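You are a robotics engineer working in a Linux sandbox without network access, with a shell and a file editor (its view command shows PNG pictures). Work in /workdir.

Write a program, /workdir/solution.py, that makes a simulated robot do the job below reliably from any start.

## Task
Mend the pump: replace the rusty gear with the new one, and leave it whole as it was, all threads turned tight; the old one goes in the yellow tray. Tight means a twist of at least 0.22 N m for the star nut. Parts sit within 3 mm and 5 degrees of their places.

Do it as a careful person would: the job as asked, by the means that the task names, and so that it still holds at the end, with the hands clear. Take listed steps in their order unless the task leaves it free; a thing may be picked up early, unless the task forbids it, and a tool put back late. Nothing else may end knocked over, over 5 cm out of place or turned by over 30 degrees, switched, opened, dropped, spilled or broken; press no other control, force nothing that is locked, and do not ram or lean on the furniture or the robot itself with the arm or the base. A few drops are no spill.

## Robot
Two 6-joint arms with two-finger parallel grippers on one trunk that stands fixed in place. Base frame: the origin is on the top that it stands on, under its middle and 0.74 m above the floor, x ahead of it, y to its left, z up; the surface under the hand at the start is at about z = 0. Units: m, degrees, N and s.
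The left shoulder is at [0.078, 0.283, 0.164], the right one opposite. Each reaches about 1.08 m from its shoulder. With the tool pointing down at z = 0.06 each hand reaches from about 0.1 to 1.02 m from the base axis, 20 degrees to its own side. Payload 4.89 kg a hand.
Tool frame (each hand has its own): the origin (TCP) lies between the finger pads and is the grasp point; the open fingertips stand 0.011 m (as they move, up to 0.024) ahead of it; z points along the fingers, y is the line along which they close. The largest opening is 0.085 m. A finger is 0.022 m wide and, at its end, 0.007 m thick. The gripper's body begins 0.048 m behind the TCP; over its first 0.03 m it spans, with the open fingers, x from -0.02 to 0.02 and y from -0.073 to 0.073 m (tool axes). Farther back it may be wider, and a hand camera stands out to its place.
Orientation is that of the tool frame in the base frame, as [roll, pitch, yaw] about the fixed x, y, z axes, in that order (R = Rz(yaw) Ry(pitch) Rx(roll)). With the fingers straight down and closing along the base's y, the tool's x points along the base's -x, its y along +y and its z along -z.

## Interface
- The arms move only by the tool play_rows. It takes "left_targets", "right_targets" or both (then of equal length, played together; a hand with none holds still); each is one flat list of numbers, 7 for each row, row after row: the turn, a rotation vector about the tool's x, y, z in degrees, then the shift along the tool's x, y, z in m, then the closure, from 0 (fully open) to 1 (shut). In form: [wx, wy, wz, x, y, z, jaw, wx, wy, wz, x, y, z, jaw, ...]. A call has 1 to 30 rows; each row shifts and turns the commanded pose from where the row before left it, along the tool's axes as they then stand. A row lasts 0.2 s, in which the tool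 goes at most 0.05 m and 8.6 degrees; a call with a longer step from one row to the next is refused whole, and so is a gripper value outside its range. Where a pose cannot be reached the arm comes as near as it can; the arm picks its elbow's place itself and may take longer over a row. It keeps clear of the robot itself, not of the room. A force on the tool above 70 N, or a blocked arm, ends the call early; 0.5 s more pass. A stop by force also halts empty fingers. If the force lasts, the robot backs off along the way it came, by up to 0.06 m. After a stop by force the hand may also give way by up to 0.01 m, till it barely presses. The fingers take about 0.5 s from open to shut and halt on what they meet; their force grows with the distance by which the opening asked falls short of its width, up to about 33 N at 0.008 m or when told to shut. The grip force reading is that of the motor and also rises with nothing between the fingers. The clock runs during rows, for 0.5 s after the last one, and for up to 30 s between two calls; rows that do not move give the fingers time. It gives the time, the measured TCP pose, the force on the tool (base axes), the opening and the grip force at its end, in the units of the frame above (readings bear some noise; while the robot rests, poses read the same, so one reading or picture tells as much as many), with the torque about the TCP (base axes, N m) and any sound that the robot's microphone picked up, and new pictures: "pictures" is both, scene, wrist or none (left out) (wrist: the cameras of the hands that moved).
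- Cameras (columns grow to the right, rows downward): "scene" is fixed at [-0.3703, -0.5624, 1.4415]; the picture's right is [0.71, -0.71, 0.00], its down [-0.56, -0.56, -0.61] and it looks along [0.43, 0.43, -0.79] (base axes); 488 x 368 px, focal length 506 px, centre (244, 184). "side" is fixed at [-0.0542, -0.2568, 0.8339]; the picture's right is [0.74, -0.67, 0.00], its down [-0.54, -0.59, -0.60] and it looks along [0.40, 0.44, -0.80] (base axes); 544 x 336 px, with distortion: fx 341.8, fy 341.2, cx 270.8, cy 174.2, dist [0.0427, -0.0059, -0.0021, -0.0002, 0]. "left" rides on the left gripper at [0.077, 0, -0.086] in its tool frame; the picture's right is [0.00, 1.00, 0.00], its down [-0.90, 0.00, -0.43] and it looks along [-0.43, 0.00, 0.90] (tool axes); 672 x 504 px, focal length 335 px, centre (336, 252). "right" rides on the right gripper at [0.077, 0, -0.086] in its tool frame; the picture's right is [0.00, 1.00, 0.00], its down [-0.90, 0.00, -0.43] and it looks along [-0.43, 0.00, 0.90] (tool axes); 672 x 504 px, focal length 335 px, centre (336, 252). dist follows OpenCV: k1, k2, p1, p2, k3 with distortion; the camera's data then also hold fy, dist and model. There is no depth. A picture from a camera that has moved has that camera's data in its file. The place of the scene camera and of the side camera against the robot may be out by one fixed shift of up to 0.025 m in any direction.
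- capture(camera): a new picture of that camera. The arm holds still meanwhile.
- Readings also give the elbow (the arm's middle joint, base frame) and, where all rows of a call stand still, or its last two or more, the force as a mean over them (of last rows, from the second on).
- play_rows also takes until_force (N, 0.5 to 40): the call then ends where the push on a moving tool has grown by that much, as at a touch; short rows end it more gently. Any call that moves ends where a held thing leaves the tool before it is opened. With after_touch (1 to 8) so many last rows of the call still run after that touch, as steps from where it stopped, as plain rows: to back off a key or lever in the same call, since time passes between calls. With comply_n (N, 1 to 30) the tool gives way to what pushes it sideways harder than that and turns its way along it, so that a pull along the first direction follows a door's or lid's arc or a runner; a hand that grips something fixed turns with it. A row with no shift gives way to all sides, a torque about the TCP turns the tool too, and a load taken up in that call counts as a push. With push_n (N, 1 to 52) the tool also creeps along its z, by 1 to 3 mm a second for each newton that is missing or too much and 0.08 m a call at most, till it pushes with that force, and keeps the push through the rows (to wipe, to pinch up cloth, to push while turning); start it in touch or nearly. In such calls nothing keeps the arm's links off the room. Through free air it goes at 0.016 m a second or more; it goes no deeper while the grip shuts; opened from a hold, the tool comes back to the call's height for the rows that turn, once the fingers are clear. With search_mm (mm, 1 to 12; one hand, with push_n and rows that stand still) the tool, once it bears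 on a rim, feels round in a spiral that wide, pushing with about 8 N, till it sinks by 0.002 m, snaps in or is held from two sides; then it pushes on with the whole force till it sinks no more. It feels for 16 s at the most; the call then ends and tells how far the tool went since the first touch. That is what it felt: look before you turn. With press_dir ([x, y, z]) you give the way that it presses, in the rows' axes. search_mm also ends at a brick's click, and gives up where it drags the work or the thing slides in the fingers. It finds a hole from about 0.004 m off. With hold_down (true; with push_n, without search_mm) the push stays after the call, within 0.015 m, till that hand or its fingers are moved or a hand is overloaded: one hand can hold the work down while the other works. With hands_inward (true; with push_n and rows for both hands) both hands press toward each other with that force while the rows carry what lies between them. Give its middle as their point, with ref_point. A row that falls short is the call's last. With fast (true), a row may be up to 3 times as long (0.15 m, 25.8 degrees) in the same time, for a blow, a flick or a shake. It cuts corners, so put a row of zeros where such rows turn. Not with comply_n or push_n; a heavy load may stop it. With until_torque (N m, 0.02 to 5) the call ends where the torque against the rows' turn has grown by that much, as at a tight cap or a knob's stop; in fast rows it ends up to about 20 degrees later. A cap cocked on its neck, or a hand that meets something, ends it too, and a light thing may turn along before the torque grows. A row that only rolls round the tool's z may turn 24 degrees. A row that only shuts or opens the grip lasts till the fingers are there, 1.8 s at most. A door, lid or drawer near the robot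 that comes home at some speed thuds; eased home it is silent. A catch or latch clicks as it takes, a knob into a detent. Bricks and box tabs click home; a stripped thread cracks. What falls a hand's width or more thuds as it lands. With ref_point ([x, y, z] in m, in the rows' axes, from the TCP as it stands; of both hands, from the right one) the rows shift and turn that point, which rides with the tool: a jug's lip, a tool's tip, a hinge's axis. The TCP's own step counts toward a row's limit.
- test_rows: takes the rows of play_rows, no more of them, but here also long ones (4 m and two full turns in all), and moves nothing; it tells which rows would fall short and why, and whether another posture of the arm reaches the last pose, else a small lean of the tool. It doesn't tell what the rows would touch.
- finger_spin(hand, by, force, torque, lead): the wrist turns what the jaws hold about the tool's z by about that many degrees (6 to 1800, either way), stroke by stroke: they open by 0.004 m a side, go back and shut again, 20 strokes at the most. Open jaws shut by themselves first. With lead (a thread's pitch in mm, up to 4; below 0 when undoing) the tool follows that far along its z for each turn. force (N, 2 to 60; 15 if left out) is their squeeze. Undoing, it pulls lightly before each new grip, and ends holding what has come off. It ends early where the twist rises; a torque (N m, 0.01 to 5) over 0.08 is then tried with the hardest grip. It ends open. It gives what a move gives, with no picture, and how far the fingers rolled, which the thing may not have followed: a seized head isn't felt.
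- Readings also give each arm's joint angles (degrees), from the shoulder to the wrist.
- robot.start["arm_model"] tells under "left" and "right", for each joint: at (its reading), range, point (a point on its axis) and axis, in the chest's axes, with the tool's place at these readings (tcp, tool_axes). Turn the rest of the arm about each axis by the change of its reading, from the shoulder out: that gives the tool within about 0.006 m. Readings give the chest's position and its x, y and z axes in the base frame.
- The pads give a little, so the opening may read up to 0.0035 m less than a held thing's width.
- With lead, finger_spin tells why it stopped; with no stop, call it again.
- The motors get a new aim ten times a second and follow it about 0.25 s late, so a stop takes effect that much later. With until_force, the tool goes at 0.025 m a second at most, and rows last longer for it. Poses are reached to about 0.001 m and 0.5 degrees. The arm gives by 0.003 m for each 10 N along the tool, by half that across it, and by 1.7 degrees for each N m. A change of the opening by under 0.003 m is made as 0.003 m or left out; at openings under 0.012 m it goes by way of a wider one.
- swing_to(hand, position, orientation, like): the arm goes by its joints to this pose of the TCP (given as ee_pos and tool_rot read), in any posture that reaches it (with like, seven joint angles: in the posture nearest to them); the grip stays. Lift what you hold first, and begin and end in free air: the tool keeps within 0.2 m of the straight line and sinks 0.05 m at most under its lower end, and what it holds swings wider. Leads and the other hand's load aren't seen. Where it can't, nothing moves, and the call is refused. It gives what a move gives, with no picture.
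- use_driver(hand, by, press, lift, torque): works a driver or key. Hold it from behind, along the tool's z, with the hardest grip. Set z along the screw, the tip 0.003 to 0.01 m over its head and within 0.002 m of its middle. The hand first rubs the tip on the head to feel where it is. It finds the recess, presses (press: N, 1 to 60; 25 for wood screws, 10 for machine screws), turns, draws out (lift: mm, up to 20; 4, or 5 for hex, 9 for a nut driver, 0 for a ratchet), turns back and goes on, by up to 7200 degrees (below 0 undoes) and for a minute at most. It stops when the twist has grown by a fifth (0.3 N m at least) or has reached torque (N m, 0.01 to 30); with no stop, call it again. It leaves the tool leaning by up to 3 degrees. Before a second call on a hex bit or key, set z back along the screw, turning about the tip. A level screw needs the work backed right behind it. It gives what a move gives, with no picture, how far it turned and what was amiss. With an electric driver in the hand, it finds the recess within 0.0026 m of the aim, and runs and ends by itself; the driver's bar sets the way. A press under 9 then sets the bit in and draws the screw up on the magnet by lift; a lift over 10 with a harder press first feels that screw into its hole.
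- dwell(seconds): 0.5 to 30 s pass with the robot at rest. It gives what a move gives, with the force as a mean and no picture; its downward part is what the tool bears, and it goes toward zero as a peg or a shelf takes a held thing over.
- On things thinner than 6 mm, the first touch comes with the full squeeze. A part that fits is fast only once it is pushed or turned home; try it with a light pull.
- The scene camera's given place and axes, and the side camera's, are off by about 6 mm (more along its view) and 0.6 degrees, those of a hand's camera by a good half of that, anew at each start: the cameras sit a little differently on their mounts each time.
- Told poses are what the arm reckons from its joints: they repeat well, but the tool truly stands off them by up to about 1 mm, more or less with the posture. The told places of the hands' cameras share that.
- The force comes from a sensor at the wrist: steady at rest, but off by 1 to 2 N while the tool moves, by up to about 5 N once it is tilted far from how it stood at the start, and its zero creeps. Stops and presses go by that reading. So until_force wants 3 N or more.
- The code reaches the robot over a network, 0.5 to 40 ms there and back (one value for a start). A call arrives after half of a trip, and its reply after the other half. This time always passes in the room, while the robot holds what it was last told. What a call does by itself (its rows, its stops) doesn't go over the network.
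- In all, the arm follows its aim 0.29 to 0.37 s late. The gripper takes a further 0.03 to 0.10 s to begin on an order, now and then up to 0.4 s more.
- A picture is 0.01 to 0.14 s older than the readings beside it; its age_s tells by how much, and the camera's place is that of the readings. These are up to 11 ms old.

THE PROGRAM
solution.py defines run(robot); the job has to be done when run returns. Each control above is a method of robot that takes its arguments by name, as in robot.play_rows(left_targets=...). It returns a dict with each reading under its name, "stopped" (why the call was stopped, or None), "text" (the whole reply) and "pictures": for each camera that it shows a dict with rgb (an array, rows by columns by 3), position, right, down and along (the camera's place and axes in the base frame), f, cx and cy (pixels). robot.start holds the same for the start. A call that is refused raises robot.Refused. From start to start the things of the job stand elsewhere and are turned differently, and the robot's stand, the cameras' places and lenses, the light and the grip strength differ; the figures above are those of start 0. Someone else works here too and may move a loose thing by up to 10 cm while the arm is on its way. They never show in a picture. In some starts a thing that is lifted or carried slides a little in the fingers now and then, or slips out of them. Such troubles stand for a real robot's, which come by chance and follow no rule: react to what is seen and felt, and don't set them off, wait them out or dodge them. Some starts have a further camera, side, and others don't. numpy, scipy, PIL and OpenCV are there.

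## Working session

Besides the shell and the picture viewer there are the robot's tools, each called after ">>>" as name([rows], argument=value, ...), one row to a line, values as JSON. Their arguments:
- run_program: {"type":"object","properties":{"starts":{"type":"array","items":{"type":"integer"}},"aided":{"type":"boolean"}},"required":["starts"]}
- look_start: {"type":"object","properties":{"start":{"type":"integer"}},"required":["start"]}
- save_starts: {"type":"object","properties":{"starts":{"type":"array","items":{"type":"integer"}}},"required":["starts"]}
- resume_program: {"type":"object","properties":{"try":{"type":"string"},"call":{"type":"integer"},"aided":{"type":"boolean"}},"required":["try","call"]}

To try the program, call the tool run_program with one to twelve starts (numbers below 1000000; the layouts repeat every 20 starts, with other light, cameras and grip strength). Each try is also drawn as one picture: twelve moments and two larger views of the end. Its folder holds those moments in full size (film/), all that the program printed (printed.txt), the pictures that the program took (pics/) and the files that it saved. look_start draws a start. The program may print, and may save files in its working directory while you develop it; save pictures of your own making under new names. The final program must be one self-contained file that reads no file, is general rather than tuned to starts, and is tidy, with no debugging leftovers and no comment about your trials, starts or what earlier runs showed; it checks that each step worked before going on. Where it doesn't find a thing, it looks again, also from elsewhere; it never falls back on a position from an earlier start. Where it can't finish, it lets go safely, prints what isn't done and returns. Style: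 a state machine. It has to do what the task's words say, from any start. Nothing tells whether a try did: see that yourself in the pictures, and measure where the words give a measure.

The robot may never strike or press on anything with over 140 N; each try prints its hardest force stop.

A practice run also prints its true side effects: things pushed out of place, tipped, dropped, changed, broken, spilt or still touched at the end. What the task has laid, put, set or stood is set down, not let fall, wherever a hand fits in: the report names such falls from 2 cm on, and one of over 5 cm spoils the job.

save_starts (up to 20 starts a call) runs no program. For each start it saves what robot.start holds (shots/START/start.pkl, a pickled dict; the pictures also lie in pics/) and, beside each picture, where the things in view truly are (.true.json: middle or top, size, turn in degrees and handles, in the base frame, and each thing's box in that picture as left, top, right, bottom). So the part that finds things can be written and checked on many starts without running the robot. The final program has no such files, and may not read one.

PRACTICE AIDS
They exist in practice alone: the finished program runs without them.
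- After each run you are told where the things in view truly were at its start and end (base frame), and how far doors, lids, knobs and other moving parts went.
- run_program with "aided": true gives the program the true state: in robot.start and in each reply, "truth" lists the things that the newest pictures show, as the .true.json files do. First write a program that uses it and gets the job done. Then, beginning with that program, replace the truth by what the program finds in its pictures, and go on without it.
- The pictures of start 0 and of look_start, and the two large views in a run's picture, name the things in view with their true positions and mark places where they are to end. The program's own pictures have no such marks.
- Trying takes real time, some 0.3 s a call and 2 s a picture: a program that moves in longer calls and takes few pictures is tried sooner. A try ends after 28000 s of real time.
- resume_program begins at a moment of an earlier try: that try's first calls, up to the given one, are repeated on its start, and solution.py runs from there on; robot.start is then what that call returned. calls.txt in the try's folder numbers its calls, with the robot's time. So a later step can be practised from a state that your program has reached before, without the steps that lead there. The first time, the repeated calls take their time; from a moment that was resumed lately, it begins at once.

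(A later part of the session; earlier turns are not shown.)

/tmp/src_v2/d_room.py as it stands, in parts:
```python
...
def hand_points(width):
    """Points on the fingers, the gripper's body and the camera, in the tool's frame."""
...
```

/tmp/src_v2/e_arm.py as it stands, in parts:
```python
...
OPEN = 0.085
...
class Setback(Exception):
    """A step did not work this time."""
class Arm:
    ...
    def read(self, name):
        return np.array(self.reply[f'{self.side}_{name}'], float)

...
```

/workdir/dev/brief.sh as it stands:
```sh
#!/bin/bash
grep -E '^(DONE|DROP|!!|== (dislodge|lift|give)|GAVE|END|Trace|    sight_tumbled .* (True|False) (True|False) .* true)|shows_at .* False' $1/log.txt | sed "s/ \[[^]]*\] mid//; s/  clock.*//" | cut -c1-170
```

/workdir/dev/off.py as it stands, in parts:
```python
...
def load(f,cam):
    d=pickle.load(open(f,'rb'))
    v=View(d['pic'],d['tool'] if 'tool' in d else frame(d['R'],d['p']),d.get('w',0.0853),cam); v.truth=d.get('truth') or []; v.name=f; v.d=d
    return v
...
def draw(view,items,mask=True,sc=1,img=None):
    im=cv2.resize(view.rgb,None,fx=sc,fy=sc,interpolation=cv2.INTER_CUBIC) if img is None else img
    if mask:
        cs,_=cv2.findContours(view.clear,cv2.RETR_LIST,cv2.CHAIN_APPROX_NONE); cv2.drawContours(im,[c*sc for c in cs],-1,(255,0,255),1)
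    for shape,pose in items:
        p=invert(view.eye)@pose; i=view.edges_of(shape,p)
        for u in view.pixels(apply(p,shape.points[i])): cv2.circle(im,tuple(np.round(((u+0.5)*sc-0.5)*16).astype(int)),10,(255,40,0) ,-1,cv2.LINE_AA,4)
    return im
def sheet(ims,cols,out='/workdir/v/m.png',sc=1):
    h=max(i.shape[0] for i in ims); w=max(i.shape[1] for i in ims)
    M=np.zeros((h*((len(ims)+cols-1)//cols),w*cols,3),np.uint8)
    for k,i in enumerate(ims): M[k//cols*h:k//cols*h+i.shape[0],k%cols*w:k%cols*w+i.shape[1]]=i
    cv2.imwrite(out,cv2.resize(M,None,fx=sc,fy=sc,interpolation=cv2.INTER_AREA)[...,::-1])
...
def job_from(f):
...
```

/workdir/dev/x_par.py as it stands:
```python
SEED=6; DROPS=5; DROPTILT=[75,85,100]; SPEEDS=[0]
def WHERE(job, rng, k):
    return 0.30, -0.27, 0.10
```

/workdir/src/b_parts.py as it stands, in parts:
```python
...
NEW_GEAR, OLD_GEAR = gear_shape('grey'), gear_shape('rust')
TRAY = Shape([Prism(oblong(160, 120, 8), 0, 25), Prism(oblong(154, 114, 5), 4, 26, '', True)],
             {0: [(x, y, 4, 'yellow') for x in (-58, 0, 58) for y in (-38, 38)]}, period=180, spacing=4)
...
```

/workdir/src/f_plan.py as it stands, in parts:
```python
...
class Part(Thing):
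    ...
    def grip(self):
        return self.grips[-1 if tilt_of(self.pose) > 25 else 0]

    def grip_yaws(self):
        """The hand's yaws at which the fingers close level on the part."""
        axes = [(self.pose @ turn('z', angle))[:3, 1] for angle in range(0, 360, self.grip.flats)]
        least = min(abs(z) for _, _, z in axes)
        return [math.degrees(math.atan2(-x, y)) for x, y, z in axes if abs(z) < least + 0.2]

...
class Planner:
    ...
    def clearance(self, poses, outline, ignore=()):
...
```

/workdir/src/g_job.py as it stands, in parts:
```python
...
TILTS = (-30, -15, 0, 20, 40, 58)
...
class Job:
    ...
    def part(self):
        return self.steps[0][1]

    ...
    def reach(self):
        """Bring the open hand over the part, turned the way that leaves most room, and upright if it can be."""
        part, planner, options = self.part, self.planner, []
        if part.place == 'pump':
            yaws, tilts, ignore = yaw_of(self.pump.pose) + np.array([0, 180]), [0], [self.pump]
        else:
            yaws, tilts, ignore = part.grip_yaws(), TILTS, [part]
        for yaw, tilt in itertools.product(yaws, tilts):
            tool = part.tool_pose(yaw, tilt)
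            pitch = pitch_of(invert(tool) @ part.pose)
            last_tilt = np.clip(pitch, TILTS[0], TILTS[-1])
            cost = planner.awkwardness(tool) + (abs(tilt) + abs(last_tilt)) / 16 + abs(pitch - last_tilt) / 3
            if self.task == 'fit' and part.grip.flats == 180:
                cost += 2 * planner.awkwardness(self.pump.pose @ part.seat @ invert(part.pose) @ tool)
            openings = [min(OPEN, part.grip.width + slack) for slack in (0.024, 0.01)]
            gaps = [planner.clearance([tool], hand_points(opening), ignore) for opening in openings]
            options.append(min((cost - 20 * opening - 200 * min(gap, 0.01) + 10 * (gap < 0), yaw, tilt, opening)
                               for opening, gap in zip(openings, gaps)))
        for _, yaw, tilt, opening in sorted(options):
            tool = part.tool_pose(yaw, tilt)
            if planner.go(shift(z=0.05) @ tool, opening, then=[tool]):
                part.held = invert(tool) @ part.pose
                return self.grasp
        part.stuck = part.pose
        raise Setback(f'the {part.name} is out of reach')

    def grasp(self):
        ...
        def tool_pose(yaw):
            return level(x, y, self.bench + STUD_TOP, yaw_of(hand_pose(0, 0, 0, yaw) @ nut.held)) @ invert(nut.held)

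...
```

```bash
cd /workdir; cat >> dev/brief.sh <<'E'
E
sed -i 's/| cut -c1-170/| sed "s\/ \\[[^]]*\\] mid\/\/; s\/  clock.*\/\/" | cut -c1-170/' dev/brief.sh; dev/brief.sh $(ls -d runs/* | tail -1) | head -60
```

```text
DONE after setbacks 0 held [ -0.3  -0.1 -47.2  -0.4   0.2]
DROP 1 0.1 0
    sight_tumbled new gear True True [ 231.2 -194.2   18. ] true [0.231, -0.194, 0.017] -147.0 120
    shows_at new gear False [ 223.5 -178.8   27.5   58.3  120.7] 0.23 true [0.229, -0.193, 0.017] -150.0 121
== lift ('fit', 'new gear')
!!  Setback something is in the way of the new gear [  81.2 -141.5   87.6   45.   121.8]
!!  Setback something is in the way of the new gear [ 39.9 188.3  84.8   0.3 122.4]
!!  Setback something is in the way of the new gear [ 53.  203.1  84.6   0.5 122.4]
!!  Setback something is in the way of the new gear [ 52.8 204.1  84.7   0.4 122.4]
!!  Setback something is in the way of the new gear [ 53.  203.5  84.5   0.7 122.2]
!!  Setback something is in the way of the new gear [ 52.2 203.4  84.4   0.8 122.2]
!!  Setback something is in the way of the new gear [ 37.7 189.2  84.4   0.7 122.1]
GAVE UP
END real 290 cpu 58 clock 511
```

```bash
cd /workdir; grep -v 'out of reach [0-9]' runs/028_start24/log.txt | sed -n 12,36p | cut -c1-165; cd dev;  python3 - <<'E'
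from off import *
run='../runs/028_start24'; job=job_from(sorted(glob.glob(run+'/*grasp.pk'))[0]); part=job.new_gear
sheet([draw(load(run+'/v%03d.pkl'%n,job.camera),[(NEW_GEAR,part.pose),(TRAY,job.tray.pose)]) for n in (3,4,5,6)],2,sc=0.8)
E
```

```text
  look 2 [ 300.1 -269.   199.7  179.8    0.2] w 84.0
    tumbled 6s 0.60 [ 224. -179.   28.   28.  121.] | 0.41 [ 240. -212.   13. -148.   62.] | 0.37 [ 245. -187.    9.  -77.   65.] | 0.32 [ 221. -181.   15.   37.   9
    sight_tumbled new gear True True [ 223.7 -178.7   28.2   57.8  120.7] mid [ 231.2 -194.2   18. ] true [0.231, -0.194, 0.017] -147.0 120
== reach ('fit', 'new gear')  clock 410 real 41 cpu 11 call 12
    play 14  [ 228.8 -191.3   76.9  114.8   30.2] e [-0.4 -0.4  0.5] F [ 0.9 -0.2 -0.2] Mz 0.08 w 64.0  
== grasp ('fit', 'new gear')  clock 421 real 49 cpu 11 call 14
  look 3 [ 228.8 -191.3   76.9  114.8   30.2] w 64.0
    shows_at new gear True [ 223.6 -179.6   28.    58.   120.7] 0.62 true [0.231, -0.194, 0.017] -147.0 120
    play 2  [ 229.  -191.8   71.4  114.9   30.2] e [-0.2 -0.3  0.3] F [ 1.  -0.2  0.3] Mz 0.07 w 64.0  
    play 12 {'until_force': 5} [ 229.6 -191.8   27.2  114.9   30.2] e [ 0.3 -0.4  0.1] F [1.1 0.4 0.7] Mz 0.10 w 64.0  
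  look 4 [ 229.6 -191.8   27.2  114.9   30.2] w 64.0
    shows_at new gear True [ 223.5 -178.8   27.5   58.3  120.7] 0.76 true [0.231, -0.194, 0.017] -147.0 120
    play 1  [ 229.9 -191.5   28.5  115.1   30. ] e [ 0.6 -0.1  1.4] F [1.  0.  6.6] Mz 0.04 w 43.1  
  look 5 [ 229.9 -191.5   28.5  115.1   30. ] w 43.1
    shows_at new gear False [ 223.5 -178.8   27.5   58.3  120.7] 0.23 true [0.229, -0.193, 0.017] -150.0 121
== lift ('fit', 'new gear')  clock 431 real 67 cpu 12 call 20
== recover ('fit', 'new gear')  clock 431 real 67 cpu 12 call 20
    play 5  [ 228.6 -191.3  141.3  114.7   29.9] e [-0.6  0.1 -0.1] F [ 1.4 -0.2 -3.5] Mz 0.09 w 43.1  
    play 20  [  81.7 -140.5   90.1   44.6   58.6] e [0. 0. 0.] F [-1.5 -0.7 23.7] Mz 0.11 w 42.8  
  look 6 [  81.7 -140.5   90.1   44.6   58.6] w 42.8
    in hand 0.69 [ 11.8   0.5  -7.9 -58.   90.7] -> [ 12.6   1.2 -10.1 -59.6  91.1]
    play 11 {'until_force': 4} [  81.2 -141.5   87.6   45.    58.2] e [-0.6 -1.  -0. ] F [-2.3 -1.9 -4.9] Mz 0.03 w 42.8 row 2 (right hand): the force on the tool ch
!!  Setback something is in the way of the new gear [  81.2 -141.5   87.6   45.   121.8]
== recover ('fit', 'new gear')  clock 447 real 112 cpu 20 call 35
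    play 3  [  79.6 -140.8  140.7   45.1   57.8] e [-0.1 -0.1  0.4] F [-1.9 -1.6 -5.1] Mz 0.00 w 42.8  
```

View /workdir/v/m.png

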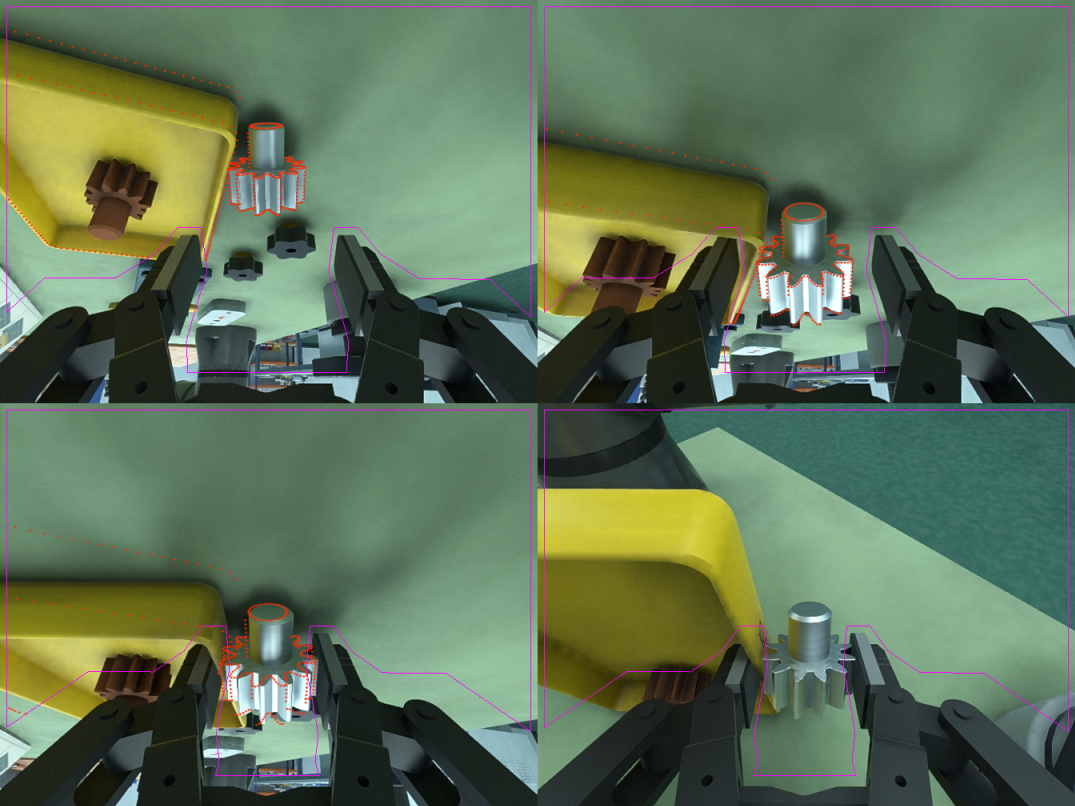

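```bash
cd /workdir; python3 - <<'E'
p='src/g_job.py'; s=open(p).read()
old=s[s.index("            openings = [min(OPEN, part.grip.width + slack)"):s.index("        for _, yaw, tilt, opening in sorted(options):")]
s=s.replace(old,'''            for opening in (min(OPEN, part.grip.width + slack) for slack in (0.024, 0.01)):
                swept = np.vstack([hand_points(width) for width in np.arange(opening, part.grip.width, -0.004)])
                gap = planner.clearance([tool], swept, ignore)
                if gap > 0 or part.place == 'pump':
                    options.append((cost - 20 * opening - 200 * min(gap, 0.01), yaw, tilt, opening))
''')
s=s.replace('''        part.stuck = part.pose
        raise Setback(f'the {part.name} is out of reach')''','''        part.stuck = part.pose
        raise Setback(f'the fingers cannot get at the {part.name}')''')
open(p,'w').write(s)
E
cd dev; python3 - <<'E'
from off import *
run='../runs/028_start24'; job=job_from(sorted(glob.glob(run+'/*reach.pk'))[0]); part=job.new_gear
t=time.time()
for yaw in part.grip_yaws():
  for tilt in TILTS:
    tool=part.tool_pose(yaw,tilt); print(round(yaw),tilt,[round(1e3*job.planner.clearance([tool],np.vstack([hand_points(w) for w in np.arange(o,0.0405,-0.004)]),[part]),1) for o in (0.0645,0.0505)],end='; ')
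print(time.time()-t)
E
cd ..; ./build.sh dev dev/x_resume.py dev/x_par.py dev/x_drop.py
```

```text
115 -30 [-1.5, -1.7]; 115 -15 [-1.7, -1.7]; 115 0 [-1.7, -1.7]; 115 20 [-1.7, -1.7]; 115 40 [-1.6, -0.8]; 115 58 [-1.6, -1.1]; -65 -30 [-1.6, -1.7]; -65 -15 [-1.6, -1.7]; -65 0 [-1.7, -1.7]; -65 20 [-1.7, -1.7]; -65 40 [-1.3, -1.7]; -65 58 [-1.7, -1.8]; 0.29596400260925293
1791 solution.py
```

>>> resume_program(try="019_start24", call=214, aided=true)

```text
start 24: the program ran to its end; ended at 1127 s after 1247 calls; force stops 1, the hardest at 70 N; side effects: none; picture: runs/029_start24/film.png
truly, at the start (base frame, m): drive gear middle [0.245, 0.118, 0.063], turned -90.0 degrees; new gear middle [0.368, 0.074, 0.02], turned -41.0 degrees; bearing plate middle [0.245, 0.1, 0.055], turned -90.0 degrees; pump cover middle [0.245, 0.1, 0.069], turned -90.0 degrees; star nut middle [0.245, 0.151, 0.089], turned -90.0 degrees; star nut middle [0.245, 0.049, 0.089], turned -90.0 degrees; yellow tray top [0.301, -0.129, 0.004], turned -82.0 degrees; repair tool box lid middle [0.589, -0.33, 0.167], turned to -0.0 degrees (shut 0.0, open 105.0); repair tool box middle [0.59, -0.33, 0.062], turned -90.0 degrees; leaflet middle [0.525, 0.19, 0.133], turned -92.0 degrees; worn parts tray middle [0.301, -0.129, 0.013], turned -82.0 degrees
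truly, at the end (base frame, m): drive gear middle [0.245, 0.118, 0.063], turned -90.0 degrees; new gear middle [0.335, 0.055, 0.02], turned -165.0 degrees; bearing plate middle [0.26, 0.279, 0.005], turned -45.0 degrees; pump cover middle [0.14, 0.205, 0.009], turned -90.0 degrees; star nut middle [0.17, -0.11, 0.011], turned 150.0 degrees; star nut middle [0.185, -0.035, 0.011], turned -30.0 degrees; rusty gear middle [0.3, -0.127, 0.024], turned -73.0 degrees; yellow tray top [0.301, -0.124, 0.004], turned -84.0 degrees; worn parts tray middle [0.301, -0.124, 0.013], turned -84.0 degrees; leaflet middle [0.525, 0.19, 0.133], turned -92.0 degrees
truly, parts that move: repair tool box lid turns from 0 (shut) to 105 (open) degrees: -0 at the start, -0 to -0 on the way, -0 at the end
drop: the new gear slipped out of the fingers
grasp: the new gear is no longer where it was
grasp: stopped in row 1 (right hand): the force on the tool passed its limit at 70 N (the readings are from after the stop); the commanded pose is now the measured one
grasp: the new gear is no longer where it was
drop: the new gear slipped out of the fingers
drop: the new gear slipped out of the fingers
drop: the new gear slipped out of the fingers
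recover: the new gear slipped out of the fingers
drop: the new gear slipped out of the fingers
```

```bash
cd /workdir; dev/brief.sh $(ls -d runs/* | tail -1) | head -60
```

```text
DONE after setbacks 0 held [ -0.3  -0.1 -47.2  -0.4   0.2]
DROP 1 0.1 0
    sight_tumbled new gear True True [ 236.6 -299.1   17.5] true [0.239, -0.298, 0.021] -138.0 90
    shows_at new gear False [ 250.2 -313.7   17.1  127.1   89. ] 0.29 true [0.239, -0.298, 0.021] -138.0 90
!!  Setback the new gear is no longer where it was [ 246.3 -311.3   72.4  -46.5  160.1]
    sight_tumbled new gear True True [ 238.8 -298.6   20.3] true [0.239, -0.298, 0.021] -138.0 90
== dislodge ('fit', 'new gear')
    sight_tumbled new gear True True [ 261.9 -301.1   18.9] true [0.263, -0.301, 0.021] 45.0 90
!!  Setback stopped in row 1 (right hand): the force on the tool passed its limit at 70 N (the readings are from after the stop); the commanded pose is now the measured o
    sight_tumbled new gear True True [ 261.7 -301.7   18.7] true [0.262, -0.302, 0.021] -141.0 90
== dislodge ('fit', 'new gear')
    sight_tumbled new gear True True [ 289.1 -310.3   21.7] true [0.29, -0.31, 0.02] 44.0 90
    shows_at new gear False [ 302.7 -324.8   20.   101.5   85.4] 0.42 true [0.29, -0.31, 0.02] 44.0 90
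!!  Setback the new gear is no longer where it was [ 293.2 -314.1   75.5  132.9  179.9]
    sight_tumbled new gear True True [ 289.6 -310.8   19.8] true [0.29, -0.31, 0.02] 44.0 90
== dislodge ('fit', 'new gear')
    sight_tumbled new gear True True [ 301.9 -308.    19.6] true [0.302, -0.308, 0.021] 43.0 90
== lift ('fit', 'new gear')
    sight_tumbled new gear True False [ -3.4 219.7  19.5] true [-0.004, 0.22, 0.02] 78.0 0
== lift ('fit', 'new gear')
DONE after setbacks 4.5 held [ -0.   -0.  -47.3  60.5   0.1]
DROP 2 0.1 0
    sight_tumbled new gear True False [ 307.9 -278.7   19.4] true [0.308, -0.278, 0.02] 118.0 0
== lift ('fit', 'new gear')
DONE after setbacks 1 held [ -0.1  -0.  -46.4  89.8   0.2]
DROP 3 0.1 0
    sight_tumbled new gear True True [ 271.1 -229.9   16.3] true [0.271, -0.23, 0.017] -47.0 121
== lift ('fit', 'new gear')
    sight_tumbled new gear True False [  -2.2 -140.1   19.6] true [-0.003, -0.14, 0.02] 166.0 0
== lift ('fit', 'new gear')
DONE after setbacks 1.5 held [ -0.6   0.  -46.1 180.    0.2]
DROP 4 0.1 0
    sight_tumbled new gear True True [ 307.2 -332.4   17.9] true [0.307, -0.332, 0.017] -166.0 121
== lift ('fit', 'new gear')
!!  Slipped  [ 305.4 -318.5  148.1  -84.   179.7]
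    sight_tumbled new gear False True [ 307.1 -332.9   16.7] true [0.291, -0.323, 0.017] -169.0 121
    sight_tumbled new gear True True [ 290.9 -323.4   17.2] true [0.291, -0.323, 0.017] -169.0 121
== lift ('fit', 'new gear')
    sight_tumbled new gear True False [   1.3 -138.2   19. ] true [0.001, -0.138, 0.02] -178.0 0
== lift ('fit', 'new gear')
DONE after setbacks 3.0 held [ -0.5  -0.  -47.  179.7   0.1]
DROP 5 0.1 0
    sight_tumbled new gear False True [ 304.4 -250.8   21.8] true [0.27, -0.413, 0.02] 177.0 0
    sight_tumbled new gear True False [ 270.5 -413.1   19.9] true [0.27, -0.413, 0.02] 177.0 0
== lift ('fit', 'new gear')
== lift ('fit', 'new gear')
DONE after setbacks 1.5 held [ -0.4  -0.2 -46.1 -90.6   0.1]
END real 1877 cpu 242 clock 1127
```

```bash
cd /workdir; ls; wc -l src/*; ls runs | tail -15; cat build.sh
```

```text
__pycache__
build.sh
dev
pics
runs
shots
solution.py
src
start0
v
   93 src/a_head.py
  186 src/b_parts.py
  338 src/c_vision.py
   48 src/d_room.py
  160 src/e_arm.py
  163 src/f_plan.py
  673 src/g_job.py
 1661 total
019_start27
019_start28
019_start29
019_start30
019_start31
020_start24
021_start24
022_start24
023_start24
024_start24
025_start24
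026_start24
027_start24
028_start24
029_start24
#!/bin/bash
# build.sh [dev] [extra files]
cd /workdir
if [ "$1" = dev ]; then shift; cat src/[a-y]_*.py dev/z_dev.py "$@" > solution.py; else cat src/[a-y]_*.py > solution.py; fi
python3 -m py_compile solution.py && wc -l solution.py
```

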